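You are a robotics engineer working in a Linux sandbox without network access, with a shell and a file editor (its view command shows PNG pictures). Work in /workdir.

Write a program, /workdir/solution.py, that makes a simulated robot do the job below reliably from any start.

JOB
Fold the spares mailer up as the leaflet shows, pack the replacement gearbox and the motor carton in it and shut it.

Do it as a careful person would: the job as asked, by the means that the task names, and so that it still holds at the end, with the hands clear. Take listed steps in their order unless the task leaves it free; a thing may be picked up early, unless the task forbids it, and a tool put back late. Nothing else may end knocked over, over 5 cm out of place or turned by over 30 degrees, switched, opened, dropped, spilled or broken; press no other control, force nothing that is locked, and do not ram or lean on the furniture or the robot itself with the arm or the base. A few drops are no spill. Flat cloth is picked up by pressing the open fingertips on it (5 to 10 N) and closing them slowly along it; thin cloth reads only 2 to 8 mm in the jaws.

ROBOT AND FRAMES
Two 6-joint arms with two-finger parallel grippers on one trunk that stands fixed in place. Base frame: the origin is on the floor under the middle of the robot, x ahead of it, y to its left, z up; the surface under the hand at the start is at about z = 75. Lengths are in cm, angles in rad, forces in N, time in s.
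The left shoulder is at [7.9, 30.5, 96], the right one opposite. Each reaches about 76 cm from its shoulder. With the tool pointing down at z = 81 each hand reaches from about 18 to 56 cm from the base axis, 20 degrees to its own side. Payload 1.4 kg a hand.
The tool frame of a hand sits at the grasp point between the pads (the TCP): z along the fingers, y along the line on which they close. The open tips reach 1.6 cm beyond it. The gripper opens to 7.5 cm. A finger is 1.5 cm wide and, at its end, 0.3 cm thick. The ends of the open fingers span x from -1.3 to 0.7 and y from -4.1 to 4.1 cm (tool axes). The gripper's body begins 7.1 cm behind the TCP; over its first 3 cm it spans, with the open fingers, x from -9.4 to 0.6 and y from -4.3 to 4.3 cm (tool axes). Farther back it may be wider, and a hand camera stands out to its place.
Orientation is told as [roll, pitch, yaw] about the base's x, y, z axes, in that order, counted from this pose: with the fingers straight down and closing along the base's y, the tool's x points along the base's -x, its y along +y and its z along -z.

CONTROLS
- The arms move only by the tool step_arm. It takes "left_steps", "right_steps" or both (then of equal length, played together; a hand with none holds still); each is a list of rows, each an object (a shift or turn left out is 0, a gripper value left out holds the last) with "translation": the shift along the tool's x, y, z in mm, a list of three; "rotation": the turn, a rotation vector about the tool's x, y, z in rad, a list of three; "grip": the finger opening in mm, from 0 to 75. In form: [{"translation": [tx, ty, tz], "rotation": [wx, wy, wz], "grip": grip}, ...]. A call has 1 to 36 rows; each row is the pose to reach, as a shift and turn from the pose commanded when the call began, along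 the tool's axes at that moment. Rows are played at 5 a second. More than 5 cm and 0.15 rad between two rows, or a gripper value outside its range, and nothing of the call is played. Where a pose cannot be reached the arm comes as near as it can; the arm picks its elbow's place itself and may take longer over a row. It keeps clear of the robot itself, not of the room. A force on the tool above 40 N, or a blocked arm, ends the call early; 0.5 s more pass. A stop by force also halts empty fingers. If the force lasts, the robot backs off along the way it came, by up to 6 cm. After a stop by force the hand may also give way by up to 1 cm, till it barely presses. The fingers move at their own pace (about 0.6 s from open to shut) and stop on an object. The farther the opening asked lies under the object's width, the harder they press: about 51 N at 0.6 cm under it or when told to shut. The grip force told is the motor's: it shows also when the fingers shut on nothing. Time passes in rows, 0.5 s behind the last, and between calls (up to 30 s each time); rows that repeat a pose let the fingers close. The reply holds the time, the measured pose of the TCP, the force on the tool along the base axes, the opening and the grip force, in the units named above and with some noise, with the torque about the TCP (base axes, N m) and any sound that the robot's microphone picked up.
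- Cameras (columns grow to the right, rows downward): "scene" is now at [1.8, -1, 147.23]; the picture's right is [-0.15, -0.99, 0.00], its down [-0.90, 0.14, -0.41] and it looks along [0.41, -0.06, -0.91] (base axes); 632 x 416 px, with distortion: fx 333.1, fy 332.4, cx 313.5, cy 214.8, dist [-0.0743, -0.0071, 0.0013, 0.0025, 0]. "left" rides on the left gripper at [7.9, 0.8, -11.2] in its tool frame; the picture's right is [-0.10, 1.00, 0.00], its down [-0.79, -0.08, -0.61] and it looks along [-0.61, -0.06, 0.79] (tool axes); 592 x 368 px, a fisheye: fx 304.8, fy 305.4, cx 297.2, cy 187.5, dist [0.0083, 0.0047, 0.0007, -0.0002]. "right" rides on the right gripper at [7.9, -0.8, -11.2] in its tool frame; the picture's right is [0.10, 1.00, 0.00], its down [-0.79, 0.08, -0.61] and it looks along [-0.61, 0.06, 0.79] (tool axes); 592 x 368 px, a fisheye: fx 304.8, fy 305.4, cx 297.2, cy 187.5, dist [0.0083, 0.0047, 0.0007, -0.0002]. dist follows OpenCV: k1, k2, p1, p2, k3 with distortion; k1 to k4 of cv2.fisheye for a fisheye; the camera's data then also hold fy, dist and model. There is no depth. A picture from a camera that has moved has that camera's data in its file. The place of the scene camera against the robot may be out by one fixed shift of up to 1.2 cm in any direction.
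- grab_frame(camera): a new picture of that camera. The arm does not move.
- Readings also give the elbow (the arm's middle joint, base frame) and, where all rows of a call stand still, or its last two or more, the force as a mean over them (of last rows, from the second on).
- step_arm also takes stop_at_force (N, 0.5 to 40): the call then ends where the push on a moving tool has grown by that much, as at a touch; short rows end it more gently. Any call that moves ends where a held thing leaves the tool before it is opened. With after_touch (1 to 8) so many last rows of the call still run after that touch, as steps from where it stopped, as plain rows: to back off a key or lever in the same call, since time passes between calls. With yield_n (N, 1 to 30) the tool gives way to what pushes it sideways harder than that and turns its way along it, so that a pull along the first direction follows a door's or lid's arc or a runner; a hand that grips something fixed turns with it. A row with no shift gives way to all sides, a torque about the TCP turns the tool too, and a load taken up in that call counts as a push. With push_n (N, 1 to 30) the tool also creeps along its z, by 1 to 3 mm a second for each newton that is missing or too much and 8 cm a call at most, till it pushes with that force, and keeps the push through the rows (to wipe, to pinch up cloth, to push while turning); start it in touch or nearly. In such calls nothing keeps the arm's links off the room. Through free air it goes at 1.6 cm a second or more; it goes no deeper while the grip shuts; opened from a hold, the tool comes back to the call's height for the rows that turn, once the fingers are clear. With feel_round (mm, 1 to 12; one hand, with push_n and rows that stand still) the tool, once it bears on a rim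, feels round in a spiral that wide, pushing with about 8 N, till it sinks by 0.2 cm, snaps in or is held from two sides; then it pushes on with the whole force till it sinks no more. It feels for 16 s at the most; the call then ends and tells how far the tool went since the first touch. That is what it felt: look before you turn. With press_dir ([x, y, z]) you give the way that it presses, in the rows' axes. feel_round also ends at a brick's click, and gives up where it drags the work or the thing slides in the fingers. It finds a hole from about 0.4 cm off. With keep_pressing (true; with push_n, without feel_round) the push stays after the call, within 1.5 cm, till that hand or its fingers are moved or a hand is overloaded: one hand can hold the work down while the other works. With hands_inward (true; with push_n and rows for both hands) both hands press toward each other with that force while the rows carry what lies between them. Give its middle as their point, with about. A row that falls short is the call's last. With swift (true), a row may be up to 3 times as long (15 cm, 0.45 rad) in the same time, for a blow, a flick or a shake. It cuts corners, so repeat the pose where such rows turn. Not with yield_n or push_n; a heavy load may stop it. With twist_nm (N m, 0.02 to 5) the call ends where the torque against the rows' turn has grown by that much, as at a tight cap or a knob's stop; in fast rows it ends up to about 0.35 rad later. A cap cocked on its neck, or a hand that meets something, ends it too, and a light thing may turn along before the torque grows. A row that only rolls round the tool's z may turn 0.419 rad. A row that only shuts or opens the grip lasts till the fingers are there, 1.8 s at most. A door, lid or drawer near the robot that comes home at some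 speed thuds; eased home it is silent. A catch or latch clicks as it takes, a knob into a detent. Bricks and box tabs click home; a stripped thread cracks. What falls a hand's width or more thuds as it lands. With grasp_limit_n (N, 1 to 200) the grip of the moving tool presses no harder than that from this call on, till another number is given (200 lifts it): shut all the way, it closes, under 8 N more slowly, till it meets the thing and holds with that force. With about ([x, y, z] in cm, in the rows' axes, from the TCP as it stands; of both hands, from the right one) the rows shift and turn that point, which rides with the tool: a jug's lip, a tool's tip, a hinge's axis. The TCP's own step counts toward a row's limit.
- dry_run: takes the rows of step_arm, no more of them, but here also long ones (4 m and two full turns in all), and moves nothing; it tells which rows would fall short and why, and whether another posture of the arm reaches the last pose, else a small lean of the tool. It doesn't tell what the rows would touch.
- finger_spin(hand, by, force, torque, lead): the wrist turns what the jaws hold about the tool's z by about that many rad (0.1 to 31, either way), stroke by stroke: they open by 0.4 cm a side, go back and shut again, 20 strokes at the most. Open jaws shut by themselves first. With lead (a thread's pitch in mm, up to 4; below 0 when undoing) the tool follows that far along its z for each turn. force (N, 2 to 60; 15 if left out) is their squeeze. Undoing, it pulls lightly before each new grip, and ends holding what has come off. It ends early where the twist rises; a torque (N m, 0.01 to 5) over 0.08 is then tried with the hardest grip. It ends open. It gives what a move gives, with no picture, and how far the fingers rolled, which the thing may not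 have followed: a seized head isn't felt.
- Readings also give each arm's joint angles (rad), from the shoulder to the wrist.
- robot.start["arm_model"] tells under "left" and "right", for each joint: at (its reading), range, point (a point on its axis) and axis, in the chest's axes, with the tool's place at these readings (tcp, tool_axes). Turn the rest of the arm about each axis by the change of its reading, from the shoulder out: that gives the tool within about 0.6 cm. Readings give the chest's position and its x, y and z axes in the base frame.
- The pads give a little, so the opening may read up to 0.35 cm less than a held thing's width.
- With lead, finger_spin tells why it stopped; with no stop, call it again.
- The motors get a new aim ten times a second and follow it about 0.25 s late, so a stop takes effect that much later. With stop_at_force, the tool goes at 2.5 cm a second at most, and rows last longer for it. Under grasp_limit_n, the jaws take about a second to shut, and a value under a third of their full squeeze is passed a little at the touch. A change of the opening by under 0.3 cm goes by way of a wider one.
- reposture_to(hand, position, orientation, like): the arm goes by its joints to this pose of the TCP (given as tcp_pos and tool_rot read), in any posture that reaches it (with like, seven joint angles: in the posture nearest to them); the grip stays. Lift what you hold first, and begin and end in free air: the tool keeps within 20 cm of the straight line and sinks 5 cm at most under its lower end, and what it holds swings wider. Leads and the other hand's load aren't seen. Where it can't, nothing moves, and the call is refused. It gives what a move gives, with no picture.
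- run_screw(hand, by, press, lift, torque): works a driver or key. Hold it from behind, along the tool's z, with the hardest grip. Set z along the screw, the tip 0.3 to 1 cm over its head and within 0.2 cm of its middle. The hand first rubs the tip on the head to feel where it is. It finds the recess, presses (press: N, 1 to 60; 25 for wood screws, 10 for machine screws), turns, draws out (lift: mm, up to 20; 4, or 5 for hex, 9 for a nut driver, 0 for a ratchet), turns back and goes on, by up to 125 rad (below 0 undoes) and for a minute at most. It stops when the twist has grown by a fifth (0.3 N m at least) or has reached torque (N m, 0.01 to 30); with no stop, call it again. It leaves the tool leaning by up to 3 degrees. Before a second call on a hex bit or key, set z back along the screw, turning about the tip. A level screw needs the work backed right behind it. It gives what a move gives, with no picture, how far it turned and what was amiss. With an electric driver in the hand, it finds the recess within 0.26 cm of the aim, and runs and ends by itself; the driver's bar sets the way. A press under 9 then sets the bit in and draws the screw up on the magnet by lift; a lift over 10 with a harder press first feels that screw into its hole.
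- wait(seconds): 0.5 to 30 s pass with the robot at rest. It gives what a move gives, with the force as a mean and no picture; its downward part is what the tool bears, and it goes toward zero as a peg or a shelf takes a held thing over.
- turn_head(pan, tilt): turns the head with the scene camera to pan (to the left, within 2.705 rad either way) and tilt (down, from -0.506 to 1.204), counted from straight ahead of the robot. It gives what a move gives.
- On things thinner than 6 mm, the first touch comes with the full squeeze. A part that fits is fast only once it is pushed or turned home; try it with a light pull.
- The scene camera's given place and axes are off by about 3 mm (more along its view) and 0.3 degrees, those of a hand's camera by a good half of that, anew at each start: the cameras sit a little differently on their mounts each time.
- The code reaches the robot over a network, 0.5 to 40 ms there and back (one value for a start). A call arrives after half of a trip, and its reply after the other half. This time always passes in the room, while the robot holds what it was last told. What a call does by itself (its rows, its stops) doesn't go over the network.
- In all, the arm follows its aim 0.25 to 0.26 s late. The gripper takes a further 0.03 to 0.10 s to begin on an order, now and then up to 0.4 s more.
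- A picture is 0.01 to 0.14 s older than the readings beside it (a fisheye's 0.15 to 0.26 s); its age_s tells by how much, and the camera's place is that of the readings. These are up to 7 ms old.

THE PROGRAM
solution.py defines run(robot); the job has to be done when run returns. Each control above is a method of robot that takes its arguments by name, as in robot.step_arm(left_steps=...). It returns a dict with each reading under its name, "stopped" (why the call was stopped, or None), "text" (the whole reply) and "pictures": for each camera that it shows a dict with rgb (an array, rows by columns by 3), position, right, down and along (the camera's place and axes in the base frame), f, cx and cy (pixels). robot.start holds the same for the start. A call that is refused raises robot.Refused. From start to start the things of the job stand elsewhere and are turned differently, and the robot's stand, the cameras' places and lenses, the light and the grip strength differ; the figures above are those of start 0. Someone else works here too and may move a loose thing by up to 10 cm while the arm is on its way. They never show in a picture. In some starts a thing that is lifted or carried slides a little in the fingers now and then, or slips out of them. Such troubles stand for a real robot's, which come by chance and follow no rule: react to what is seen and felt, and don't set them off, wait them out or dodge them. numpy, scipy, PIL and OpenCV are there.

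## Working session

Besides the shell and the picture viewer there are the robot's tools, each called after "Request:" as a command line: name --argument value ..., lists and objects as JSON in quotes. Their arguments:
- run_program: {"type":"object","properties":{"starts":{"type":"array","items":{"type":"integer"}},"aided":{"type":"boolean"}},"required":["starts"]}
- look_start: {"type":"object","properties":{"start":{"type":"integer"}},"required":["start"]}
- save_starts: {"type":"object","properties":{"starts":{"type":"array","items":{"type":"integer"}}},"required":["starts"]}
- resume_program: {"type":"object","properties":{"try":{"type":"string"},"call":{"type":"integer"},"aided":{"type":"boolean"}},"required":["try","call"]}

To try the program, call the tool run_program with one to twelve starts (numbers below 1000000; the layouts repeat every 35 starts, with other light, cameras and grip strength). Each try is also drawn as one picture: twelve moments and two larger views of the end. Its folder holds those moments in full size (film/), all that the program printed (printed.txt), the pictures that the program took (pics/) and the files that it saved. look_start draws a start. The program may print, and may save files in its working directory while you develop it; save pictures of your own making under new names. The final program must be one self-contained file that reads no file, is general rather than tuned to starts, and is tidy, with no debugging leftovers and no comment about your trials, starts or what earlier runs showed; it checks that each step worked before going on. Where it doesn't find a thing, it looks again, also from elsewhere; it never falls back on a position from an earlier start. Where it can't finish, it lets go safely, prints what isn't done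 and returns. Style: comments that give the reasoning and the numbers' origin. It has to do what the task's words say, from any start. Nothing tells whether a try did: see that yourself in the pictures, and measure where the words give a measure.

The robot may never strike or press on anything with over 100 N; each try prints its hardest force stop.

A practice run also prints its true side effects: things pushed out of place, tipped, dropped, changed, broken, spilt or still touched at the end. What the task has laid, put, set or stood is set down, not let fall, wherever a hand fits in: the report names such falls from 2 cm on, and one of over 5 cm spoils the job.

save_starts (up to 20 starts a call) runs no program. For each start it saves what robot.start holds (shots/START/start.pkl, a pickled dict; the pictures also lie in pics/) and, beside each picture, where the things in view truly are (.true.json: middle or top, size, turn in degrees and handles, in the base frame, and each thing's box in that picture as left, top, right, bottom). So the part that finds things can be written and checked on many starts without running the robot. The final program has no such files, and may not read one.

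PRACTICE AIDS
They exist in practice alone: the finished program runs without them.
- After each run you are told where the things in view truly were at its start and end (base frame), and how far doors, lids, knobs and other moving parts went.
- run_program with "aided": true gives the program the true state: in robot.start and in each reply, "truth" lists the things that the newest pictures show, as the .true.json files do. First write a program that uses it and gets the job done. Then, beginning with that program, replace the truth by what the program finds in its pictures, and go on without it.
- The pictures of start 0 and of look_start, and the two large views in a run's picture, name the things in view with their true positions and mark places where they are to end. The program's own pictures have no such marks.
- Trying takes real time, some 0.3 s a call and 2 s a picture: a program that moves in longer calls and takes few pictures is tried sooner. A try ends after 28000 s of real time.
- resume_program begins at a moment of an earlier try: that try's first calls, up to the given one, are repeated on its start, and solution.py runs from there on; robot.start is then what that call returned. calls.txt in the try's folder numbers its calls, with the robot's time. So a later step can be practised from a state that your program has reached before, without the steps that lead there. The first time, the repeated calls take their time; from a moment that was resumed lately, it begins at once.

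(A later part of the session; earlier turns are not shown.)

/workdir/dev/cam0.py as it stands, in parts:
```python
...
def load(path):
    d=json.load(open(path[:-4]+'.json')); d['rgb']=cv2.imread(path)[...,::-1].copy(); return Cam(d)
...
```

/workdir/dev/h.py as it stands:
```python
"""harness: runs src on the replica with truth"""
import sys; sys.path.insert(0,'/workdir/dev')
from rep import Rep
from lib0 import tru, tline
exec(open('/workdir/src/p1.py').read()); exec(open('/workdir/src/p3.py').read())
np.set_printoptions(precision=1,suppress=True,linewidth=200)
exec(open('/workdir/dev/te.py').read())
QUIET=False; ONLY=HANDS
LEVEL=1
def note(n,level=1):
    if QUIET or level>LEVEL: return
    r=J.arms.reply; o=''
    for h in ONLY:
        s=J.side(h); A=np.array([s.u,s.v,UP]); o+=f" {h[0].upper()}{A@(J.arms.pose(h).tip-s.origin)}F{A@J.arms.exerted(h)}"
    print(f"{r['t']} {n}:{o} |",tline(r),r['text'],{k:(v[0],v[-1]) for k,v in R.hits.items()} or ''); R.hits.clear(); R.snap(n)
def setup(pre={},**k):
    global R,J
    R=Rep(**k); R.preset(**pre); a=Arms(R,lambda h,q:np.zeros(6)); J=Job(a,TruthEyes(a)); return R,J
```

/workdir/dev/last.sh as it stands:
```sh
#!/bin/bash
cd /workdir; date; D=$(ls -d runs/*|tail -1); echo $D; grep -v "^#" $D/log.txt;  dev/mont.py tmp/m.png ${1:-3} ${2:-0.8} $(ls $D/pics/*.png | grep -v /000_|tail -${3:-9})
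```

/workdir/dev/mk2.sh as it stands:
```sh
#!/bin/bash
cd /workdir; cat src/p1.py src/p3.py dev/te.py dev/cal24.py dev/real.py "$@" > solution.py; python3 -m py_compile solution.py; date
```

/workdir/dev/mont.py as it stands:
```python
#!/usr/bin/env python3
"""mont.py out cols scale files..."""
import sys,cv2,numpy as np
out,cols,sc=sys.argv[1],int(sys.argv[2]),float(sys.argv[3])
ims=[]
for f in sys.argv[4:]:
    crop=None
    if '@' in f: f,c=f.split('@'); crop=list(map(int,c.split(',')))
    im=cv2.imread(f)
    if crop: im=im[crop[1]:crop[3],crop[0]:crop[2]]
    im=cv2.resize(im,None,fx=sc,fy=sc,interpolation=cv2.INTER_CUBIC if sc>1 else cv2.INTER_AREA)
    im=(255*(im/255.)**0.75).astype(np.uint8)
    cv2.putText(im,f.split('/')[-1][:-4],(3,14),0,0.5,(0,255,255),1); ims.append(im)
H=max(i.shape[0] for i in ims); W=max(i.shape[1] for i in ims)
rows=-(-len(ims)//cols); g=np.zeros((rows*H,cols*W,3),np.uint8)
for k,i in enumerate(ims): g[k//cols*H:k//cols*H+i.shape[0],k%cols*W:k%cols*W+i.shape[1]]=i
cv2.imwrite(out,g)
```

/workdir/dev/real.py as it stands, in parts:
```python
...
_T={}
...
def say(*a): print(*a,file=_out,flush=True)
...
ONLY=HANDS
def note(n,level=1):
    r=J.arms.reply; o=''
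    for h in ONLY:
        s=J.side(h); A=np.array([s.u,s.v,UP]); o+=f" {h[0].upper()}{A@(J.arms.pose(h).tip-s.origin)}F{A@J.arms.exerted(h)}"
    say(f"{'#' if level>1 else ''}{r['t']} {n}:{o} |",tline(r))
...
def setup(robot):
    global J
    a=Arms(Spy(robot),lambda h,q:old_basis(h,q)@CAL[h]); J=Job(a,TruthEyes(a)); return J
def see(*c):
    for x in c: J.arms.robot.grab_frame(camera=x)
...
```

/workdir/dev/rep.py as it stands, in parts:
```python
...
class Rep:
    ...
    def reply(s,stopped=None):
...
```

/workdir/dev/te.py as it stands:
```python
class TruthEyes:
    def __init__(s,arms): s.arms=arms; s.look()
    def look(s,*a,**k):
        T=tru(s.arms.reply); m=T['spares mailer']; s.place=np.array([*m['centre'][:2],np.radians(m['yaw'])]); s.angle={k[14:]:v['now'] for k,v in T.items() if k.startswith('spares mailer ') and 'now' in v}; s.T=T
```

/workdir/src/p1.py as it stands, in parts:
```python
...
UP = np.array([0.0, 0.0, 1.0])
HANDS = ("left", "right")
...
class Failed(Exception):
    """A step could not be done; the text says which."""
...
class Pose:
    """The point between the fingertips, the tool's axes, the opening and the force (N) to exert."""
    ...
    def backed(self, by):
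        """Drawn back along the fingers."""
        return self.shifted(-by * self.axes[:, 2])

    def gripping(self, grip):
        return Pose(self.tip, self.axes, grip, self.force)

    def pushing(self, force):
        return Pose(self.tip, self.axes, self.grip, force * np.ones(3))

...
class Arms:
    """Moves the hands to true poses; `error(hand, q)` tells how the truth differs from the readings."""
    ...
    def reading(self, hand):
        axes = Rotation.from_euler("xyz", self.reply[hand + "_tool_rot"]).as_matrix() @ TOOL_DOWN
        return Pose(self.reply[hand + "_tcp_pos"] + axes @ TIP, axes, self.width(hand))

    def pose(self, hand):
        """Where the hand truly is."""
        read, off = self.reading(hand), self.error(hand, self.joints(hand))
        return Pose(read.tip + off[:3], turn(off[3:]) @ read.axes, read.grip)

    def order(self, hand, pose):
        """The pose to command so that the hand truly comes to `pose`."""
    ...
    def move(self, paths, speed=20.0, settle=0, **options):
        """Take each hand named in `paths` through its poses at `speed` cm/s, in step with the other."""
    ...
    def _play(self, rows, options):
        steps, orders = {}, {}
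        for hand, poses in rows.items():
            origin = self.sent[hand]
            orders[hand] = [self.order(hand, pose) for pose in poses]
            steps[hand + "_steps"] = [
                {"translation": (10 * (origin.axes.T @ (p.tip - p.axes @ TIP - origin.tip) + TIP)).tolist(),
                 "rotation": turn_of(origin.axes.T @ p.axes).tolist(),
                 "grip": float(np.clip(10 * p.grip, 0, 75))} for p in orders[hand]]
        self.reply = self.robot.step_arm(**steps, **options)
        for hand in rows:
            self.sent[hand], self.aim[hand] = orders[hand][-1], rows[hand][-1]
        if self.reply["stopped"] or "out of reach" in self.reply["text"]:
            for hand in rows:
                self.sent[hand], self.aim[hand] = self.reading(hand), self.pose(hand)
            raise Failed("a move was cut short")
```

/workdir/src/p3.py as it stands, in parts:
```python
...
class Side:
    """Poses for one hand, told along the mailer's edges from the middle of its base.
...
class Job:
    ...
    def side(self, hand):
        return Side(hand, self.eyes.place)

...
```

View /workdir/tmp/m.png

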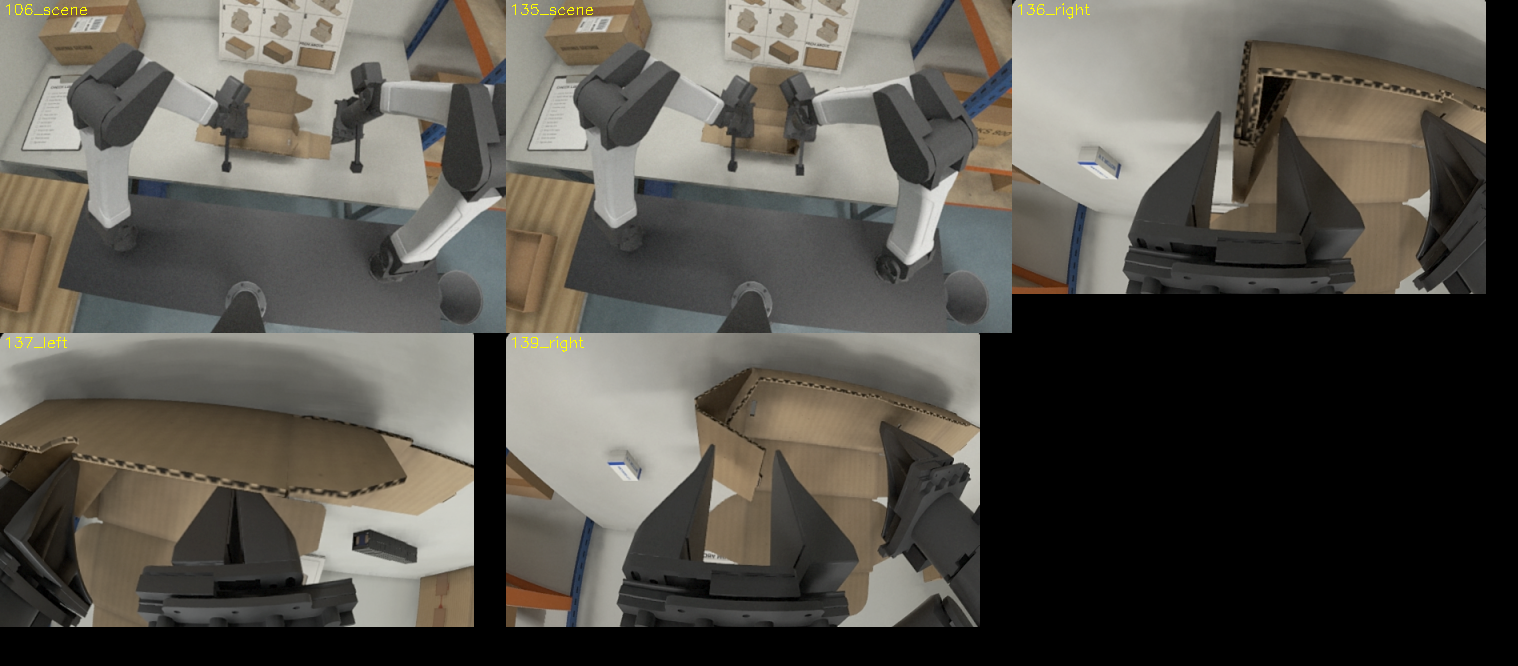

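```bash
cd /workdir && tail -16 runs/028_start24/calls.txt | tr '\n' ';'; sed -i 's/F{A@J.arms.exerted(h)}"/F{A@J.arms.exerted(h)}w{J.arms.width(h):.2f}"/' dev/real.py dev/h.py
cat >> dev/real.py <<'E'
def soft_sync():
    A=J.arms
    for h in HANDS: A.sent[h]=A.reading(h); A.aim[h]=A.pose(h)
E
python3 -c "
import cv2,numpy as np
a=cv2.imread('runs/028_start24/pics/136_right.png')[20:260,180:460]; b=cv2.imread('runs/028_start24/pics/139_right.png')[20:260,180:460]
cv2.imwrite('tmp/m.png',cv2.resize((255*(np.hstack([a,b])/255)**.7).astype('uint8'),None,fx=2.7,fy=2.7,interpolation=cv2.INTER_CUBIC))"
```

```text
97 146.2 s step_arm;98 147.0 s step_arm;99 147.7 s step_arm;100 148.7 s step_arm;101 149.6 s step_arm;102 150.8 s step_arm;103 152.4 s step_arm;104 153.7 s step_arm;105 156.8 s step_arm;106 159.5 s step_arm;107 161.0 s step_arm;108 161.0 s grab_frame;109 161.1 s grab_frame;110 161.1 s grab_frame;111 162.2 s step_arm;112 162.3 s grab_frame;
```

View /workdir/tmp/m.png

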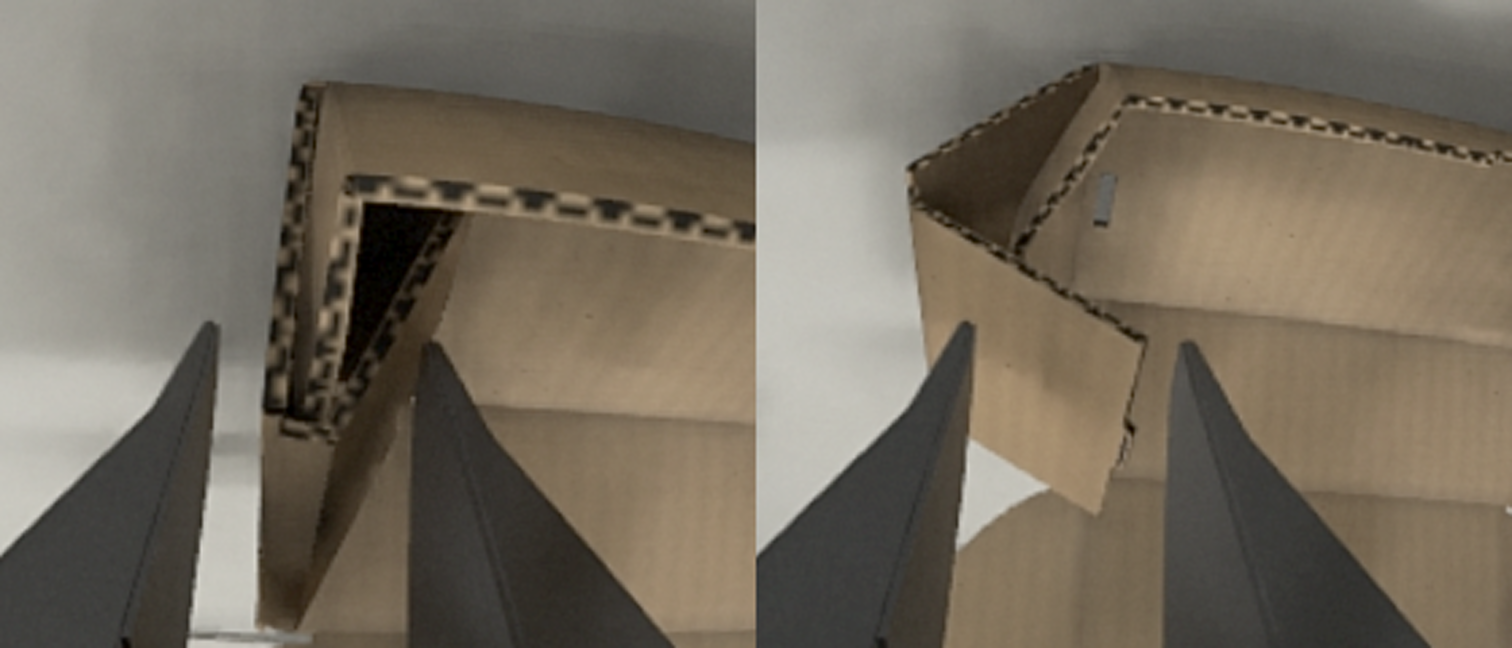

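```bash
cd /workdir && cat >> dev/real.py <<'E'
_S={}
_play0=Arms._play
def _play1(s,*a):
    try: _play0(s,*a)
    finally:
        _S[round(s.reply['t'],1)]={k:{h:(p.tip.tolist(),p.axes.tolist(),float(p.grip),p.force.tolist()) for h,p in getattr(s,k).items()} for k in ('sent','aim')}
        pickle.dump(_S,open('state.pkl','wb'))
Arms._play=_play1
def restore():
    for k,v in STATE.items(): setattr(J.arms,k,{h:Pose(p[0],np.array(p[1]),p[2],p[3]) for h,p in v.items()})
E
cat > dev/st.py <<'E'
#!/usr/bin/env python3
"""st.py RUN TIME -> tmp/state.py and the call number"""
import sys,pickle,glob
d=glob.glob(f'/workdir/runs/{sys.argv[1]}*')[0]; t=float(sys.argv[2]); S=pickle.load(open(d+'/state.pkl','rb'))
open('/workdir/tmp/state.py','w').write('STATE='+repr(S[t])+'\n')
print(d,min((l.split() for l in open(d+'/calls.txt') if 'step_arm' in l),key=lambda l:abs(float(l[1])-t)))
E
chmod +x dev/st.py
cat > dev/e13.py <<'E'
def run(robot):
    global ONLY
    J=setup(robot); ONLY=['right']; J.eyes.place=np.array([41.6,.3,np.radians(-92)]); w=J.side('right'); A=J.arms
    A.aim['right']=w(8.5,.5,2.4,0,25,.9); A.sent['right']=A.order('right',A.aim['right']); note('start')
    def go(n,p,**k): J.move({'right':p},5,settle=2,**k); note(n)
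    try:
        go('relax',w(8.0,0,3.2,0,25,.9))
        for o in (8,16): go(o,w(8.3,0,3.2,o,25,.9))
        see('right')
        for o in (8,0,-8): go(o,w(8.5,0,3.1,o,25,0))
        see('right')
        go('open',w(8.5,0,3.1,0,25,2.5)); go('deep',w(8.5,0,1.5,0,25,2.5)); go('sq',w(8.5,0,1.5,0,25,0)); go('open',w(8.5,0,1.5,0,25,3.5)); see('right')
    except Failed as e: say(e); see('scene')
E
dev/mk2.sh dev/e13.py
```

```text
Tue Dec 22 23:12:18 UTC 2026
```

Request:
resume_program --try "028_start24" --call 103 --aided true

```text
start 24: the program ran to its end; ended at 154 s after 2 calls; force stops 0; side effects: spares box right side is still touched; spares box right inner is still touched; picture: runs/029_start24/film.png
truly, at the start (base frame, cm): spares mailer middle [37.6, -1.3, 75.1], turned -107.0 degrees; replacement gearbox middle [55.8, 15.9, 76.0], turned 77.0 degrees; spares mailer inside top [38.0, -1.4, 75.3], turned -107.0 degrees; motor carton middle [53.0, -25.1, 76.0], turned 6.0 degrees; spares mailer right inner wall middle [32.2, -18.7, 75.1], turned to -0.0 degrees (shut 90.0, open 0.0); spares mailer left inner wall middle [43.0, 16.2, 75.1], turned to -0.0 degrees (shut 90.0, open 0.0); clipboard middle [45.5, 71.0, 75.9], turned -84.0 degrees; spares mailer left front ear middle [33.6, 11.0, 75.1], turned to -0.0 degrees (shut 90.0, open 0.0); spares mailer right wall top middle [33.2, -15.7, 75.1], turned to -0.0 degrees (shut 90.0, open 0.0); spares mailer left wall top middle [42.1, 13.1, 75.1], turned to -0.0 degrees (shut 90.0, open 0.0); packing box middle [-7.0, 63.0, 79.0], turned 3.0 degrees; spares mailer left outer wall middle [41.1, 10.0, 75.1], turned to -0.0 degrees (shut 90.0, open 0.0); spares mailer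 right outer wall middle [34.1, -12.6, 75.1], turned to -0.0 degrees (shut 90.0, open 0.0); packing box lid middle [-7.5, 72.0, 89.0], turned to 105.0 degrees (shut 0.0, open 120.0); spares mailer right back ear middle [41.6, -13.5, 75.1], turned to 0.0 degrees (shut 90.0, open 0.0)
truly, at the end (base frame, cm): spares mailer middle [42.0, 0.5, 75.2], turned -92.0 degrees; replacement gearbox middle [56.4, 24.0, 76.0], turned 64.0 degrees; spares mailer inside top [42.4, 0.5, 75.3], turned -92.0 degrees; motor carton middle [53.0, -25.1, 76.0], turned 6.0 degrees; spares mailer right inner wall middle [41.6, -7.7, 78.4], turned to 109.5 degrees (shut 90.0, open 0.0); spares mailer right wall top middle [41.6, -8.0, 81.2], turned to 70.5 degrees (shut 90.0, open 0.0); spares mailer right outer wall middle [41.6, -8.4, 78.1], turned to 89.6 degrees (shut 90.0, open 0.0); spares mailer right front ear middle [37.4, -7.9, 78.6], turned to 89.2 degrees (shut 90.0, open 0.0); spares mailer right back ear middle [45.7, -8.2, 78.6], turned to 89.2 degrees (shut 90.0, open 0.0); spares mailer left outer wall middle [42.4, 12.3, 75.2], turned to 0.4 degrees (shut 90.0, open 0.0); spares mailer left front ear middle [36.3, 11.2, 77.6], turned to -1.0 degrees (shut 90.0, open 0.0); spares mailer front wall middle [35.9, 0.7, 77.7], turned to 60.6 degrees (shut 90.0, open 0.0); spares mailer left back ear middle [48.3, 10.7, 77.6], turned to -1.0 degrees (shut 90.0, open 0.0); spares mailer back wall middle [47.9, 0.3, 77.8], turned to 63.6 degrees (shut 90.0, open 0.0); spares mailer left wall top middle [42.5, 15.6, 75.2], turned to 0.1 degrees (shut 90.0, open 0.0); spares mailer right lid wing middle [49.9, -9.6, 84.8], turned to 0.3 degrees (shut 90.0, open 0.0)
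truly, parts that move: spares mailer right inner wall turns from 90 (shut) to 0 (open) degrees: -0 at the start, -0 to 109.6 on the way, 109.5 at the end; spares mailer left inner wall turns from 90 (shut) to 0 (open) degrees: -0 at the start, -0 to -0 on the way, 0 at the end; spares mailer left front ear turns from 90 (shut) to 0 (open) degrees: -0 at the start, -1 to -0 on the way, -1 at the end; spares mailer right wall top turns from 90 (shut) to 0 (open) degrees: -0 at the start, -0.7 to 98.2 on the way, 70.5 at the end; spares mailer left wall top turns from 90 (shut) to 0 (open) degrees: -0 at the start, -0 to 0.1 on the way, 0.1 at the end; spares mailer left outer wall turns from 90 (shut) to 0 (open) degrees: -0 at the start, -0 to 0.4 on the way, 0.4 at the end; spares mailer right outer wall turns from 90 (shut) to 0 (open) degrees: -0 at the start, -0 to 93.1 on the way, 89.6 at the end; packing box lid turns from 0 (shut) to 120 (open) degrees: 105 at the start, 105 to 105 on the way, 105 at the end
```

```bash
cd /workdir && dev/last.sh
```

```text
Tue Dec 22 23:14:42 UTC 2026
runs/029_start24
152.4 start: R[ 7.7 -0.   3.1]F[ 0.5 -1.1 -3. ]w1.63 | M[41.8, 0.4, 75.1] -91.0 tilt0 F=61 B=64 rfe=89 rbe=89 ro=90 rt=83 ri=83
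   ! 154.2 ['stopped in row 4 (right hand): the held thing left the tool; the commanded pose is now the measured one']
a move was cut short
```

```bash
cd /workdir && python3 - <<'E'
s=open('src/p1.py').read()
s=s.replace("""            raise Failed("a move was cut short")""","""            if "left the tool" in self.reply["text"]:
                # The jaws closed further, as they do when card gives way: callers check the opening.
                self.move({hand: poses[-1] for hand, poses in rows.items()}, 8, 1)
            else:
                raise Failed("a move was cut short")""")
open('src/p1.py','w').write(s)
E
cat > dev/e13.py <<'E'
def run(robot):
    global ONLY
    J=setup(robot); ONLY=['right']; J.eyes.place=np.array([41.8,.4,np.radians(-92)]); w=J.side('right'); A=J.arms
    A.aim['right']=Side('right',[41.6,.3,np.radians(-92)])(8.5,.5,2.4,0,25,.9); A.sent['right']=A.order('right',A.aim['right']); note('start')
    def go(n,p,**k): J.move({'right':p},5,settle=2,**k); note(n)
    try:
        go('relax',w(8.0,0,3.2,0,25,.9))
        for o in (0,-6,-12,-18): go(o,w(8.5,0,3.1,o,25,0))
        see('right')
        go('0',w(8.5,0,3.1,0,25,0)); go('open',w(8.5,0,3.1,0,25,2.5)); go('open',w(8.5,0,3.1,0,25,4)); see('right')
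    except Failed as e: say(e); see('scene')
E
dev/mk2.sh dev/e13.py
```

```text
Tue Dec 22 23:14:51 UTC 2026
```

Request:
resume_program --try "028_start24" --call 103 --aided true

```text
start 24: the program ran to its end; ended at 160 s after 7 calls; force stops 0; side effects: spares box is still touched; spares box right side is still touched; spares box right inner is still touched; picture: runs/030_start24/film.png
truly, at the start (base frame, cm): spares mailer middle [37.6, -1.3, 75.1], turned -107.0 degrees; replacement gearbox middle [55.8, 15.9, 76.0], turned 77.0 degrees; spares mailer inside top [38.0, -1.4, 75.3], turned -107.0 degrees; motor carton middle [53.0, -25.1, 76.0], turned 6.0 degrees; spares mailer right inner wall middle [32.2, -18.7, 75.1], turned to -0.0 degrees (shut 90.0, open 0.0); spares mailer left inner wall middle [43.0, 16.2, 75.1], turned to -0.0 degrees (shut 90.0, open 0.0); clipboard middle [45.5, 71.0, 75.9], turned -84.0 degrees; spares mailer left front ear middle [33.6, 11.0, 75.1], turned to -0.0 degrees (shut 90.0, open 0.0); spares mailer right wall top middle [33.2, -15.7, 75.1], turned to -0.0 degrees (shut 90.0, open 0.0); spares mailer left wall top middle [42.1, 13.1, 75.1], turned to -0.0 degrees (shut 90.0, open 0.0); packing box middle [-7.0, 63.0, 79.0], turned 3.0 degrees; spares mailer left outer wall middle [41.1, 10.0, 75.1], turned to -0.0 degrees (shut 90.0, open 0.0); spares mailer right outer wall middle [34.1, -12.6, 75.1], turned to -0.0 degrees (shut 90.0, open 0.0); packing box lid middle [-7.5, 72.0, 89.0], turned to 105.0 degrees (shut 0.0, open 120.0); spares mailer right back ear middle [41.6, -13.5, 75.1], turned to 0.0 degrees (shut 90.0, open 0.0)
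truly, at the end (base frame, cm): spares mailer middle [42.1, 0.7, 75.6], turned -91.0 degrees; replacement gearbox middle [56.4, 24.0, 76.0], turned 64.0 degrees; spares mailer inside top [42.5, 0.7, 75.8], turned -91.0 degrees; motor carton middle [53.0, -25.1, 76.0], turned 6.0 degrees; spares mailer right inner wall middle [42.0, -7.3, 79.3], turned to 106.0 degrees (shut 90.0, open 0.0); spares mailer right wall top middle [42.0, -7.4, 82.0], turned to 74.3 degrees (shut 90.0, open 0.0); spares mailer right outer wall middle [42.0, -7.9, 79.1], turned to 90.6 degrees (shut 90.0, open 0.0); spares mailer right front ear middle [37.7, -7.5, 79.5], turned to 90.4 degrees (shut 90.0, open 0.0); spares mailer right back ear middle [46.1, -7.7, 79.5], turned to 90.4 degrees (shut 90.0, open 0.0); spares mailer left outer wall middle [42.4, 12.5, 75.1], turned to 3.0 degrees (shut 90.0, open 0.0); spares mailer left front ear middle [36.3, 11.4, 77.5], turned to -0.9 degrees (shut 90.0, open 0.0); spares mailer front wall middle [36.1, 1.0, 78.2], turned to 60.6 degrees (shut 90.0, open 0.0); spares mailer left back ear middle [48.3, 11.2, 77.5], turned to -1.0 degrees (shut 90.0, open 0.0); spares mailer back wall middle [48.1, 0.7, 78.3], turned to 63.6 degrees (shut 90.0, open 0.0); spares mailer left wall top middle [42.5, 15.8, 75.1], turned to 0.3 degrees (shut 90.0, open 0.0); spares mailer right lid wing middle [50.2, -8.8, 85.8], turned to 0.3 degrees (shut 90.0, open 0.0)
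truly, parts that move: spares mailer right inner wall turns from 90 (shut) to 0 (open) degrees: -0 at the start, -0 to 108.6 on the way, 106 at the end; spares mailer left inner wall turns from 90 (shut) to 0 (open) degrees: -0 at the start, -0 to -0 on the way, -0 at the end; spares mailer left front ear turns from 90 (shut) to 0 (open) degrees: -0 at the start, -1 to -0 on the way, -0.9 at the end; spares mailer right wall top turns from 90 (shut) to 0 (open) degrees: -0 at the start, -0 to 82.9 on the way, 74.3 at the end; spares mailer left wall top turns from 90 (shut) to 0 (open) degrees: -0 at the start, -0 to 0.3 on the way, 0.3 at the end; spares mailer left outer wall turns from 90 (shut) to 0 (open) degrees: -0 at the start, -0 to 3 on the way, 3 at the end; spares mailer right outer wall turns from 90 (shut) to 0 (open) degrees: -0 at the start, -0 to 90.7 on the way, 90.6 at the end; packing box lid turns from 0 (shut) to 120 (open) degrees: 105 at the start, 105 to 105 on the way, 105 at the end
```

```bash
cd /workdir && dev/last.sh
```

```text
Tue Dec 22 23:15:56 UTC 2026
runs/030_start24
152.4 start: R[7.9 0.2 3.1]F[ 0.5 -1.1 -3. ]w1.63 | M[41.8, 0.4, 75.1] -91.0 tilt0 F=61 B=64 rfe=89 rbe=89 ro=90 rt=83 ri=83
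   ! 154.6 ['stopped in row 4 (right hand): the held thing left the tool; the commanded pose is now the measured one']
155.6 relax: R[8.1 0.  3.3]F[-0.1 -0.3 -0.8]w0.93 | M[41.9, 0.6, 75.2] -92.0 tilt0 F=61 B=64 rfe=89 rbe=89 ro=90 rt=72 ri=108
156.7 0: R[ 8.2 -0.1  3.2]F[-0.1 -0.4 -0.9]w0.84 | M[41.9, 0.6, 75.2] -92.0 tilt0 F=61 B=64 rfe=89 rbe=89 ro=90 rt=72 ri=108
157.8 -6: R[ 7.8 -0.1  3.8]F[ 1.3 -1.8 -3. ]w0.86 | M[42.1, 0.7, 75.5] -92.0 tilt2 F=61 B=64 rfe=90 rbe=90 lo=2 ro=91 rt=73 ri=107
158.9 -12: R[ 7.7 -0.2  4. ]F[ 3.9 -1.9 -2.8]w0.89 | M[42.1, 0.7, 75.6] -91.0 tilt3 F=61 B=64 rfe=90 rbe=90 lo=3 ro=91 rt=74 ri=106
   ! 159.7 ['right hand out of reach, approached as far as the arm can: row 1 (row 1: the arm would meet the other arm; short by 0.3 cm and 0.105 rad)']
a move was cut short
```

```bash
cd /workdir && python3 - <<'E'
s=open('dev/e13.py').read()
a=s.index("        for o in (0,-6"); b=s.index("    except")
s=s[:a]+"""        go('sq',w(8.3,0,3.1,0,25,0)); go('open',w(8.3,0,3.1,0,25,2)); go('open',w(8.0,0,3.1,0,25,2.6))
        go('light',w(8.3,0,3.3,0,25,0),grasp_limit_n=8); go('light',w(8.3,0,3.3,0,25,0))
        for f in (4,8,12,16,20): go(f,w(8.3,0,3,0,25,0).pushing(-f*UP))
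        see('right')
        p=A.pose('right'); go('0',p.gripping(0)); go('open',p.gripping(2.5)); go('open',p.gripping(4)); see('right')
"""+s[b:]
open('dev/e13.py','w').write(s)
E
dev/mk2.sh dev/e13.py
```

```text
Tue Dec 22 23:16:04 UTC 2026
```

Request:
resume_program --try "028_start24" --call 103 --aided true

```text
start 24: the program ran to its end; ended at 175 s after 17 calls; force stops 0; side effects: spares box right inner is still touched; picture: runs/031_start24/film.png
truly, at the start (base frame, cm): spares mailer middle [37.6, -1.3, 75.1], turned -107.0 degrees; replacement gearbox middle [55.8, 15.9, 76.0], turned 77.0 degrees; spares mailer inside top [38.0, -1.4, 75.3], turned -107.0 degrees; motor carton middle [53.0, -25.1, 76.0], turned 6.0 degrees; spares mailer right inner wall middle [32.2, -18.7, 75.1], turned to -0.0 degrees (shut 90.0, open 0.0); spares mailer left inner wall middle [43.0, 16.2, 75.1], turned to -0.0 degrees (shut 90.0, open 0.0); clipboard middle [45.5, 71.0, 75.9], turned -84.0 degrees; spares mailer left front ear middle [33.6, 11.0, 75.1], turned to -0.0 degrees (shut 90.0, open 0.0); spares mailer right wall top middle [33.2, -15.7, 75.1], turned to -0.0 degrees (shut 90.0, open 0.0); spares mailer left wall top middle [42.1, 13.1, 75.1], turned to -0.0 degrees (shut 90.0, open 0.0); packing box middle [-7.0, 63.0, 79.0], turned 3.0 degrees; spares mailer left outer wall middle [41.1, 10.0, 75.1], turned to -0.0 degrees (shut 90.0, open 0.0); spares mailer right outer wall middle [34.1, -12.6, 75.1], turned to -0.0 degrees (shut 90.0, open 0.0); packing box lid middle [-7.5, 72.0, 89.0], turned to 105.0 degrees (shut 0.0, open 120.0); spares mailer right back ear middle [41.6, -13.5, 75.1], turned to 0.0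 degrees (shut 90.0, open 0.0)
truly, at the end (base frame, cm): spares mailer middle [41.7, 0.0, 75.1], turned -91.0 degrees; replacement gearbox middle [56.4, 24.0, 76.0], turned 64.0 degrees; spares mailer inside top [42.1, 0.0, 75.3], turned -91.0 degrees; motor carton middle [53.0, -25.1, 76.0], turned 6.0 degrees; spares mailer right inner wall middle [41.6, -7.0, 79.0], turned to 82.3 degrees (shut 90.0, open 0.0); spares mailer right outer wall middle [41.5, -9.0, 78.1], turned to 85.8 degrees (shut 90.0, open 0.0); spares mailer right wall top middle [41.5, -8.9, 81.2], turned to 66.8 degrees (shut 90.0, open 0.0); spares mailer right front ear middle [37.3, -8.5, 78.6], turned to 87.0 degrees (shut 90.0, open 0.0); spares mailer right back ear middle [45.6, -8.7, 78.5], turned to 87.1 degrees (shut 90.0, open 0.0); spares mailer left outer wall middle [42.0, 11.8, 75.2], turned to 0.1 degrees (shut 90.0, open 0.0); spares mailer left front ear middle [35.9, 10.7, 77.6], turned to -0.9 degrees (shut 90.0, open 0.0); spares mailer front wall middle [35.7, 0.2, 77.7], turned to 60.6 degrees (shut 90.0, open 0.0); spares mailer left back ear middle [47.9, 10.4, 77.6], turned to -1.0 degrees (shut 90.0, open 0.0); spares mailer left wall top middle [42.1, 15.1, 75.2], turned to 0.1 degrees (shut 90.0, open 0.0); spares mailer back wall middle [47.7, -0.1, 77.8], turned to 63.5 degrees (shut 90.0, open 0.0); spares mailer right lid wing middle [49.8, -10.0, 84.8], turned to 0.3 degrees (shut 90.0, open 0.0)
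truly, parts that move: spares mailer right inner wall turns from 90 (shut) to 0 (open) degrees: -0 at the start, -0 to 111.8 on the way, 82.3 at the end; spares mailer left inner wall turns from 90 (shut) to 0 (open) degrees: -0 at the start, -0 to -0 on the way, -0 at the end; spares mailer left front ear turns from 90 (shut) to 0 (open) degrees: -0 at the start, -1 to -0 on the way, -0.9 at the end; spares mailer right wall top turns from 90 (shut) to 0 (open) degrees: -0 at the start, -0 to 82.9 on the way, 66.8 at the end; spares mailer left wall top turns from 90 (shut) to 0 (open) degrees: -0 at the start, -0 to 0.1 on the way, 0.1 at the end; spares mailer left outer wall turns from 90 (shut) to 0 (open) degrees: -0 at the start, -0 to 0.2 on the way, 0.1 at the end; spares mailer right outer wall turns from 90 (shut) to 0 (open) degrees: -0 at the start, -0 to 90 on the way, 85.8 at the end; packing box lid turns from 0 (shut) to 120 (open) degrees: 105 at the start, 105 to 105 on the way, 105 at the end
```

```bash
cd /workdir && dev/last.sh
```

```text
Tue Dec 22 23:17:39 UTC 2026
runs/031_start24
152.4 start: R[7.9 0.2 3.1]F[ 0.5 -1.1 -3. ]w1.63 | M[41.8, 0.4, 75.1] -91.0 tilt0 F=61 B=64 rfe=89 rbe=89 ro=90 rt=83 ri=83
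   ! 153.9 ['stopped in row 4 (right hand): the held thing left the tool; the commanded pose is now the measured one']
154.8 relax: R[8.1 0.1 3.3]F[-0.2 -0.6 -1. ]w0.91 | M[41.9, 0.5, 75.2] -92.0 tilt0 F=61 B=64 rfe=89 rbe=89 ro=90 rt=69 ri=111
155.9 sq: R[8.2 0.  3.3]F[-0.3 -0.9 -1.5]w0.84 | M[41.9, 0.5, 75.2] -92.0 tilt0 F=61 B=64 rfe=89 rbe=89 ro=90 rt=68 ri=112
158.0 open: R[ 8.  -0.   3.3]F[-0.  -0.4 -0.8]w1.98 | M[41.9, 0.3, 75.1] -91.0 tilt0 F=61 B=64 rfe=88 rbe=88 ro=88 rt=72 ri=92
159.1 open: R[ 7.9 -0.1  3.3]F[ 0.3 -0.  -0.6]w2.58 | M[41.9, 0.2, 75.1] -91.0 tilt0 F=61 B=64 rfe=88 rbe=88 ro=87 rt=70 ri=85
160.8 light: R[8.  0.1 3.3]F[0.3 0.1 0.1]w0.88 | M[41.9, 0.6, 75.2] -92.0 tilt0 F=61 B=64 rfe=89 rbe=89 ro=90 rt=71 ri=109
161.9 light: R[8.1 0.1 3.2]F[0.3 0.2 0.5]w0.86 | M[41.9, 0.6, 75.2] -92.0 tilt0 F=61 B=64 rfe=89 rbe=89 ro=90 rt=71 ri=109
163.4 4: R[8.2 0.1 3. ]F[ 0.1 -0.6 -4.8]w0.86 | M[41.9, 0.6, 75.2] -92.0 tilt0 F=61 B=64 rfe=89 rbe=89 ro=90 rt=71 ri=109
165.0 8: R[8.1 0.2 3. ]F[ 0.2 -0.2 -8. ]w0.86 | M[41.8, 0.6, 75.1] -92.0 tilt0 F=61 B=64 rfe=89 rbe=89 ro=90 rt=71 ri=109
166.5 12: R[8.1 0.4 2.8]F[  0.3  -0.3 -11.8]w0.86 | M[41.8, 0.6, 75.1] -92.0 tilt0 F=61 B=64 rfe=89 rbe=89 ro=90 rt=71 ri=109
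168.1 16: R[8.2 0.5 2.7]F[  0.3  -0.2 -15.3]w0.86 | M[41.8, 0.6, 75.1] -92.0 tilt0 F=61 B=64 rfe=89 rbe=89 ro=90 rt=71 ri=109
169.6 20: R[8.3 0.8 2.5]F[  0.6  -0.1 -18.5]w0.87 | M[41.8, 0.6, 75.2] -92.0 tilt0 F=61 B=64 rfe=89 rbe=89 ro=90 rt=71 ri=109
172.6 0: R[8.  0.2 3.1]F[-0.4 -0.3 -2.6]w0.86 | M[41.8, 0.6, 75.1] -92.0 tilt0 F=61 B=64 rfe=89 rbe=89 ro=90 rt=71 ri=109
173.9 open: R[8.  0.3 3. ]F[-0.1 -0.  -1.8]w2.48 | M[41.8, 0.1, 75.1] -91.0 tilt0 F=61 B=64 rfe=88 rbe=88 ro=87 rt=69 ri=89
175.2 open: R[8.  0.4 3. ]F[-0.  -0.2 -1.8]w3.97 | M[41.7, 0.0, 75.1] -91.0 tilt0 F=61 B=64 rfe=87 rbe=87 ro=86 rt=67 ri=82
```

```bash
cd /workdir && python3 - <<'E'
s=open('dev/e13.py').read()
a=s.index("        go('sq'"); b=s.index("    except")
s=s[:a]+"""        for f in (3,6,9,12): go(f,w(8.3,0,2.6,0,25,.9).pushing(-f*UP)); say(A.reply['right_grip_force'])
        p=A.pose('right'); go('0',p.gripping(.9)); go('open',p.gripping(2.5)); see('right')
        if _T['spares mailer right inner wall']['now']+_T['spares mailer right wall top']['now']>172: return
        go('re',w(8.1,0,3.3,0,25,2.5)); go('light',w(8.3,0,3.5,0,25,0),grasp_limit_n=3); go('light',w(8.3,0,3.5,0,25,0)); go('light',w(8.3,0,3.5,0,25,0))
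        for f in (4,8,12,16): go(f,w(8.3,0,3,0,25,0).pushing(-f*UP)); say(A.reply['right_grip_force'])
        p=A.pose('right'); go('0',p.gripping(0)); go('open',p.gripping(2.5)); see('right')
"""+s[b:]
open('dev/e13.py','w').write(s)
E
dev/mk2.sh dev/e13.py
```

```text
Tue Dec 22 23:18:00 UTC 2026
```

Request:
resume_program --try "028_start24" --call 103 --aided true

```text
start 24: the program ran to its end; ended at 164 s after 9 calls; force stops 0; side effects: none; picture: runs/032_start24/film.png
truly, at the start (base frame, cm): spares mailer middle [37.6, -1.3, 75.1], turned -107.0 degrees; replacement gearbox middle [55.8, 15.9, 76.0], turned 77.0 degrees; spares mailer inside top [38.0, -1.4, 75.3], turned -107.0 degrees; motor carton middle [53.0, -25.1, 76.0], turned 6.0 degrees; spares mailer right inner wall middle [32.2, -18.7, 75.1], turned to -0.0 degrees (shut 90.0, open 0.0); spares mailer left inner wall middle [43.0, 16.2, 75.1], turned to -0.0 degrees (shut 90.0, open 0.0); clipboard middle [45.5, 71.0, 75.9], turned -84.0 degrees; spares mailer left front ear middle [33.6, 11.0, 75.1], turned to -0.0 degrees (shut 90.0, open 0.0); spares mailer right wall top middle [33.2, -15.7, 75.1], turned to -0.0 degrees (shut 90.0, open 0.0); spares mailer left wall top middle [42.1, 13.1, 75.1], turned to -0.0 degrees (shut 90.0, open 0.0); packing box middle [-7.0, 63.0, 79.0], turned 3.0 degrees; spares mailer left outer wall middle [41.1, 10.0, 75.1], turned to -0.0 degrees (shut 90.0, open 0.0); spares mailer right outer wall middle [34.1, -12.6, 75.1], turned to -0.0 degrees (shut 90.0, open 0.0); packing box lid middle [-7.5, 72.0, 89.0], turned to 105.0 degrees (shut 0.0, open 120.0); spares mailer right back ear middle [41.6, -13.5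, 75.1], turned to 0.0 degrees (shut 90.0, open 0.0)
truly, at the end (base frame, cm): spares mailer middle [41.9, 0.6, 75.1], turned -92.0 degrees; replacement gearbox middle [56.4, 24.0, 76.0], turned 64.0 degrees; spares mailer inside top [42.3, 0.5, 75.3], turned -92.0 degrees; motor carton middle [53.0, -25.1, 76.0], turned 6.0 degrees; spares mailer right inner wall middle [41.7, -7.6, 78.3], turned to 98.7 degrees (shut 90.0, open 0.0); spares mailer right outer wall middle [41.7, -8.3, 78.1], turned to 89.0 degrees (shut 90.0, open 0.0); spares mailer right wall top middle [41.7, -8.0, 81.1], turned to 80.4 degrees (shut 90.0, open 0.0); spares mailer right front ear middle [37.4, -7.8, 78.6], turned to 88.8 degrees (shut 90.0, open 0.0); spares mailer right back ear middle [45.8, -8.1, 78.5], turned to 88.9 degrees (shut 90.0, open 0.0); spares mailer left outer wall middle [42.3, 12.4, 75.2], turned to 0.2 degrees (shut 90.0, open 0.0); spares mailer left front ear middle [36.2, 11.2, 77.6], turned to -0.9 degrees (shut 90.0, open 0.0); spares mailer front wall middle [35.8, 0.7, 77.7], turned to 60.6 degrees (shut 90.0, open 0.0); spares mailer left back ear middle [48.1, 10.9, 77.6], turned to -1.0 degrees (shut 90.0, open 0.0); spares mailer back wall middle [47.9, 0.4, 77.8], turned to 63.6 degrees (shut 90.0, open 0.0); spares mailer left wall top middle [42.4, 15.6, 75.2], turned to 0.1 degrees (shut 90.0, open 0.0); spares mailer right lid wing middle [49.9, -9.5, 84.8], turned to 0.3 degrees (shut 90.0, open 0.0)
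truly, parts that move: spares mailer right inner wall turns from 90 (shut) to 0 (open) degrees: -0 at the start, -0 to 111.4 on the way, 98.7 at the end; spares mailer left inner wall turns from 90 (shut) to 0 (open) degrees: -0 at the start, -0 to -0 on the way, -0 at the end; spares mailer left front ear turns from 90 (shut) to 0 (open) degrees: -0 at the start, -1 to -0 on the way, -0.9 at the end; spares mailer right wall top turns from 90 (shut) to 0 (open) degrees: -0 at the start, -0 to 82.9 on the way, 80.4 at the end; spares mailer left wall top turns from 90 (shut) to 0 (open) degrees: -0 at the start, -0 to 0.1 on the way, 0.1 at the end; spares mailer left outer wall turns from 90 (shut) to 0 (open) degrees: -0 at the start, -0 to 0.2 on the way, 0.2 at the end; spares mailer right outer wall turns from 90 (shut) to 0 (open) degrees: -0 at the start, -0 to 89.8 on the way, 89 at the end; packing box lid turns from 0 (shut) to 120 (open) degrees: 105 at the start, 105 to 105 on the way, 105 at the end
```

```bash
cd /workdir && dev/last.sh
```

```text
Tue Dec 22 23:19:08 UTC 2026
runs/032_start24
152.4 start: R[7.9 0.2 3.1]F[ 0.5 -1.1 -3. ]w1.63 | M[41.8, 0.4, 75.1] -91.0 tilt0 F=61 B=64 rfe=89 rbe=89 ro=90 rt=83 ri=83
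   ! 153.9 ['stopped in row 4 (right hand): the held thing left the tool; the commanded pose is now the measured one']
154.8 relax: R[8.1 0.1 3.3]F[-0.2 -0.6 -1. ]w0.91 | M[41.9, 0.5, 75.2] -92.0 tilt0 F=61 B=64 rfe=89 rbe=89 ro=90 rt=69 ri=111
156.3 3: R[8.2 0.  3.2]F[-0.7 -1.7 -6.6]w0.91 | M[41.9, 0.5, 75.1] -92.0 tilt0 F=61 B=64 rfe=89 rbe=89 ro=90 rt=70 ri=110
9.9
157.7 6: R[8.1 0.1 3. ]F[-0.4 -1.5 -9. ]w0.92 | M[41.9, 0.5, 75.1] -92.0 tilt0 F=61 B=64 rfe=89 rbe=89 ro=90 rt=73 ri=107
10.8
159.0 9: R[8.1 0.2 2.9]F[ -0.3  -1.4 -11.6]w0.92 | M[41.9, 0.5, 75.1] -92.0 tilt0 F=61 B=64 rfe=89 rbe=89 ro=90 rt=77 ri=103
11.1
   ! 160.3 ['heard: click']
160.3 12: R[8.2 0.3 2.8]F[ -0.2  -1.3 -14. ]w0.93 | M[41.9, 0.5, 75.1] -92.0 tilt0 F=61 B=64 rfe=89 rbe=89 ro=89 rt=81 ri=100
10.8
162.7 0: R[8.1 0.1 3.1]F[-0.4 -0.3 -1.6]w0.93 | M[41.9, 0.6, 75.2] -92.0 tilt0 F=61 B=64 rfe=89 rbe=89 ro=90 rt=81 ri=100
164.0 open: R[8.1 0.1 3.1]F[-0.4 -0.3 -1.6]w2.53 | M[41.9, 0.6, 75.1] -92.0 tilt0 F=61 B=64 rfe=89 rbe=89 ro=89 rt=80 ri=99
```

```bash
cd /workdir
dev/st.py 032 164.0
cat > dev/e14.py <<'E'
def run(robot):
    global ONLY
    J=setup(robot); ONLY=['right']; restore(); w=J.side('right'); A=J.arms
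    def go(n,p,v=6,**k): J.move({'right':p},v,settle=1,**k); note(n)
    try:
        go('out',[A.aim['right'].backed(7),w(8,9,8,10,0),w(5,9,3.5,10,0)],15)
        for v in (6,5.2,4.6): go(v,w(5,v,3.5,10,0).pushing(-3*w.v))
        see('right','scene')
        go('rel',w(5,8,3.5,10,0)); see('right','scene')
        go('round',[w(14,8,4,30,10),w(18,-4,3,50,10),w(16,-9,2.5,50,0),w(7,-8.5,2.8,48,0)],15); see('scene')
        for v in (-6,-5.2,-4.6): go(v,w(7,v,3,48,0).pushing(4*w.v))
        see('scene')
        go('rel',[w(7,-8,2.8,48,0),w(16,-9,2.5,50,0)]); see('scene')
    except Failed as e: say(e); see('scene')
E
dev/mk2.sh tmp/state.py dev/e14.py
```

```text
/workdir/runs/032_start24 ['111', '164.0', 's', 'step_arm']
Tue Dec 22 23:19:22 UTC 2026
```

Request:
resume_program --try "032_start24" --call 111 --aided true

```text
start 24: the program ran to its end; ended at 183 s after 17 calls; force stops 0; side effects: spares box front is still touched; picture: runs/033_start24/film.png
truly, at the start (base frame, cm): spares mailer middle [37.6, -1.3, 75.1], turned -107.0 degrees; replacement gearbox middle [55.8, 15.9, 76.0], turned 77.0 degrees; spares mailer inside top [38.0, -1.4, 75.3], turned -107.0 degrees; motor carton middle [53.0, -25.1, 76.0], turned 6.0 degrees; spares mailer right inner wall middle [32.2, -18.7, 75.1], turned to -0.0 degrees (shut 90.0, open 0.0); spares mailer left inner wall middle [43.0, 16.2, 75.1], turned to -0.0 degrees (shut 90.0, open 0.0); clipboard middle [45.5, 71.0, 75.9], turned -84.0 degrees; spares mailer left front ear middle [33.6, 11.0, 75.1], turned to -0.0 degrees (shut 90.0, open 0.0); spares mailer right wall top middle [33.2, -15.7, 75.1], turned to -0.0 degrees (shut 90.0, open 0.0); spares mailer left wall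 top middle [42.1, 13.1, 75.1], turned to -0.0 degrees (shut 90.0, open 0.0); packing box middle [-7.0, 63.0, 79.0], turned 3.0 degrees; spares mailer left outer wall middle [41.1, 10.0, 75.1], turned to -0.0 degrees (shut 90.0, open 0.0); spares mailer right outer wall middle [34.1, -12.6, 75.1], turned to -0.0 degrees (shut 90.0, open 0.0); packing box lid middle [-7.5, 72.0, 89.0], turned to 105.0 degrees (shut 0.0, open 120.0); spares mailer right back ear middle [41.6, -13.5, 75.1], turned to 0.0 degrees (shut 90.0, open 0.0)
truly, at the end (base frame, cm): spares mailer middle [46.1, 3.3, 75.1], turned -80.0 degrees; replacement gearbox middle [56.4, 24.0, 76.0], turned 64.0 degrees; spares mailer inside top [46.5, 3.4, 75.3], turned -80.0 degrees; motor carton middle [53.0, -25.1, 76.0], turned 6.0 degrees; spares mailer front wall middle [40.0, 2.3, 77.7], turned to 59.2 degrees (shut 90.0, open 0.0); spares mailer left front ear middle [38.3, 12.7, 77.5], turned to -0.9 degrees (shut 90.0, open 0.0); spares mailer left outer wall middle [44.1, 15.0, 75.2], turned to 0.0 degrees (shut 90.0, open 0.0); spares mailer back wall middle [52.0, 4.4, 77.8], turned to 63.6 degrees (shut 90.0, open 0.0); spares mailer right outer wall middle [47.6, -5.4, 78.1], turned to 89.0 degrees (shut 90.0, open 0.0); spares mailer right wall top middle [47.5, -5.1, 81.1], turned to 80.5 degrees (shut 90.0, open 0.0); spares mailer right inner wall middle [47.5, -4.7, 78.3], turned to 98.7 degrees (shut 90.0, open 0.0); spares mailer left wall top middle [43.5, 18.2, 75.2], turned to 0.1 degrees (shut 90.0, open 0.0); spares mailer right front ear middle [43.2, -5.8, 78.6], turned to 88.8 degrees (shut 90.0, open 0.0); spares mailer right back ear middle [51.6, -4.4, 78.5], turned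 to 88.9 degrees (shut 90.0, open 0.0); spares mailer left back ear middle [50.1, 14.7, 77.6], turned to -1.0 degrees (shut 90.0, open 0.0); spares mailer right lid wing middle [55.9, -4.9, 84.8], turned to 0.3 degrees (shut 90.0, open 0.0)
truly, parts that move: spares mailer right inner wall turns from 90 (shut) to 0 (open) degrees: -0 at the start, -0 to 111.4 on the way, 98.7 at the end; spares mailer left inner wall turns from 90 (shut) to 0 (open) degrees: -0 at the start, -0 to -0 on the way, 0 at the end; spares mailer left front ear turns from 90 (shut) to 0 (open) degrees: -0 at the start, -1 to -0 on the way, -0.9 at the end; spares mailer right wall top turns from 90 (shut) to 0 (open) degrees: -0 at the start, -0 to 82.9 on the way, 80.5 at the end; spares mailer left wall top turns from 90 (shut) to 0 (open) degrees: -0 at the start, -0 to 0.1 on the way, 0.1 at the end; spares mailer left outer wall turns from 90 (shut) to 0 (open) degrees: -0 at the start, -0 to 0.2 on the way, 0 at the end; spares mailer right outer wall turns from 90 (shut) to 0 (open) degrees: -0 at the start, -0 to 89.8 on the way, 89 at the end; packing box lid turns from 0 (shut) to 120 (open) degrees: 105 at the start, 105 to 105 on the way, 105 at the end
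```

```bash
cd /workdir && dev/last.sh
```

```text
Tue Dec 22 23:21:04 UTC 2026
runs/033_start24
166.6 out: R[5.  9.1 3.8]F[-0.9 -0.2 -1.9]w0.00 | M[42.1, 0.7, 75.1] -92.0 tilt0 F=59 B=64 rfe=89 rbe=89 ro=89 rt=80 ri=99
168.3 6: R[4.4 4.  4. ]F[-0.2 -0.5 -0.9]w0.00 | M[46.0, 2.0, 75.1] -85.0 tilt0 F=59 B=64 rfe=89 rbe=89 ro=89 rt=80 ri=99
169.2 5.2: R[4.5 3.2 4.1]F[-0.4 -0.6 -1.4]w0.00 | M[46.2, 2.4, 75.1] -81.0 tilt0 F=59 B=64 rfe=89 rbe=89 ro=89 rt=80 ri=99
170.2 4.6: R[4.5 2.7 4.1]F[-0.4 -0.7 -1.5]w0.00 | M[46.4, 2.6, 75.1] -78.0 tilt0 F=59 B=64 rfe=89 rbe=89 ro=89 rt=80 ri=99
171.9 rel: R[5.1 8.  3.2]F[ 0.1 -0.   1.2]w0.00 | M[46.4, 2.6, 75.1] -78.0 tilt0 F=59 B=64 LID=13 rfe=89 rbe=89 ro=89 rt=80 ri=99
175.8 round: R[ 7.  -8.3  2.4]F[ 0.6 -0.2  0.5]w0.00 | M[46.4, 2.6, 75.1] -78.0 tilt0 F=59 B=64 LID=13 rfe=89 rbe=89 ro=89 rt=80 ri=99
177.5 -6: R[ 7.  -3.4  2.3]F[-0.  -0.2  0.3]w0.00 | M[46.1, 2.9, 75.1] -80.0 tilt0 F=59 B=64 LID=13 rfe=89 rbe=89 ro=89 rt=80 ri=99
178.5 -5.2: R[ 6.9 -2.6  2.4]F[ 0.6 -0.1  0.5]w0.00 | M[46.0, 3.1, 75.1] -81.0 tilt0 F=59 B=64 LID=13 rfe=89 rbe=89 ro=89 rt=80 ri=99
179.4 -4.6: R[ 6.9 -1.9  2.4]F[ 0.6 -0.2  0.6]w0.00 | M[46.0, 3.2, 75.1] -81.0 tilt0 F=59 B=64 LID=13 rfe=89 rbe=89 ro=89 rt=80 ri=99
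182.8 rel: R[15.8 -9.   2.7]F[0.4 0.8 0.4]w0.00 | M[46.1, 3.3, 75.1] -80.0 tilt0 F=59 B=64 LID=13 rfe=89 rbe=89 ro=89 rt=80 ri=99
```

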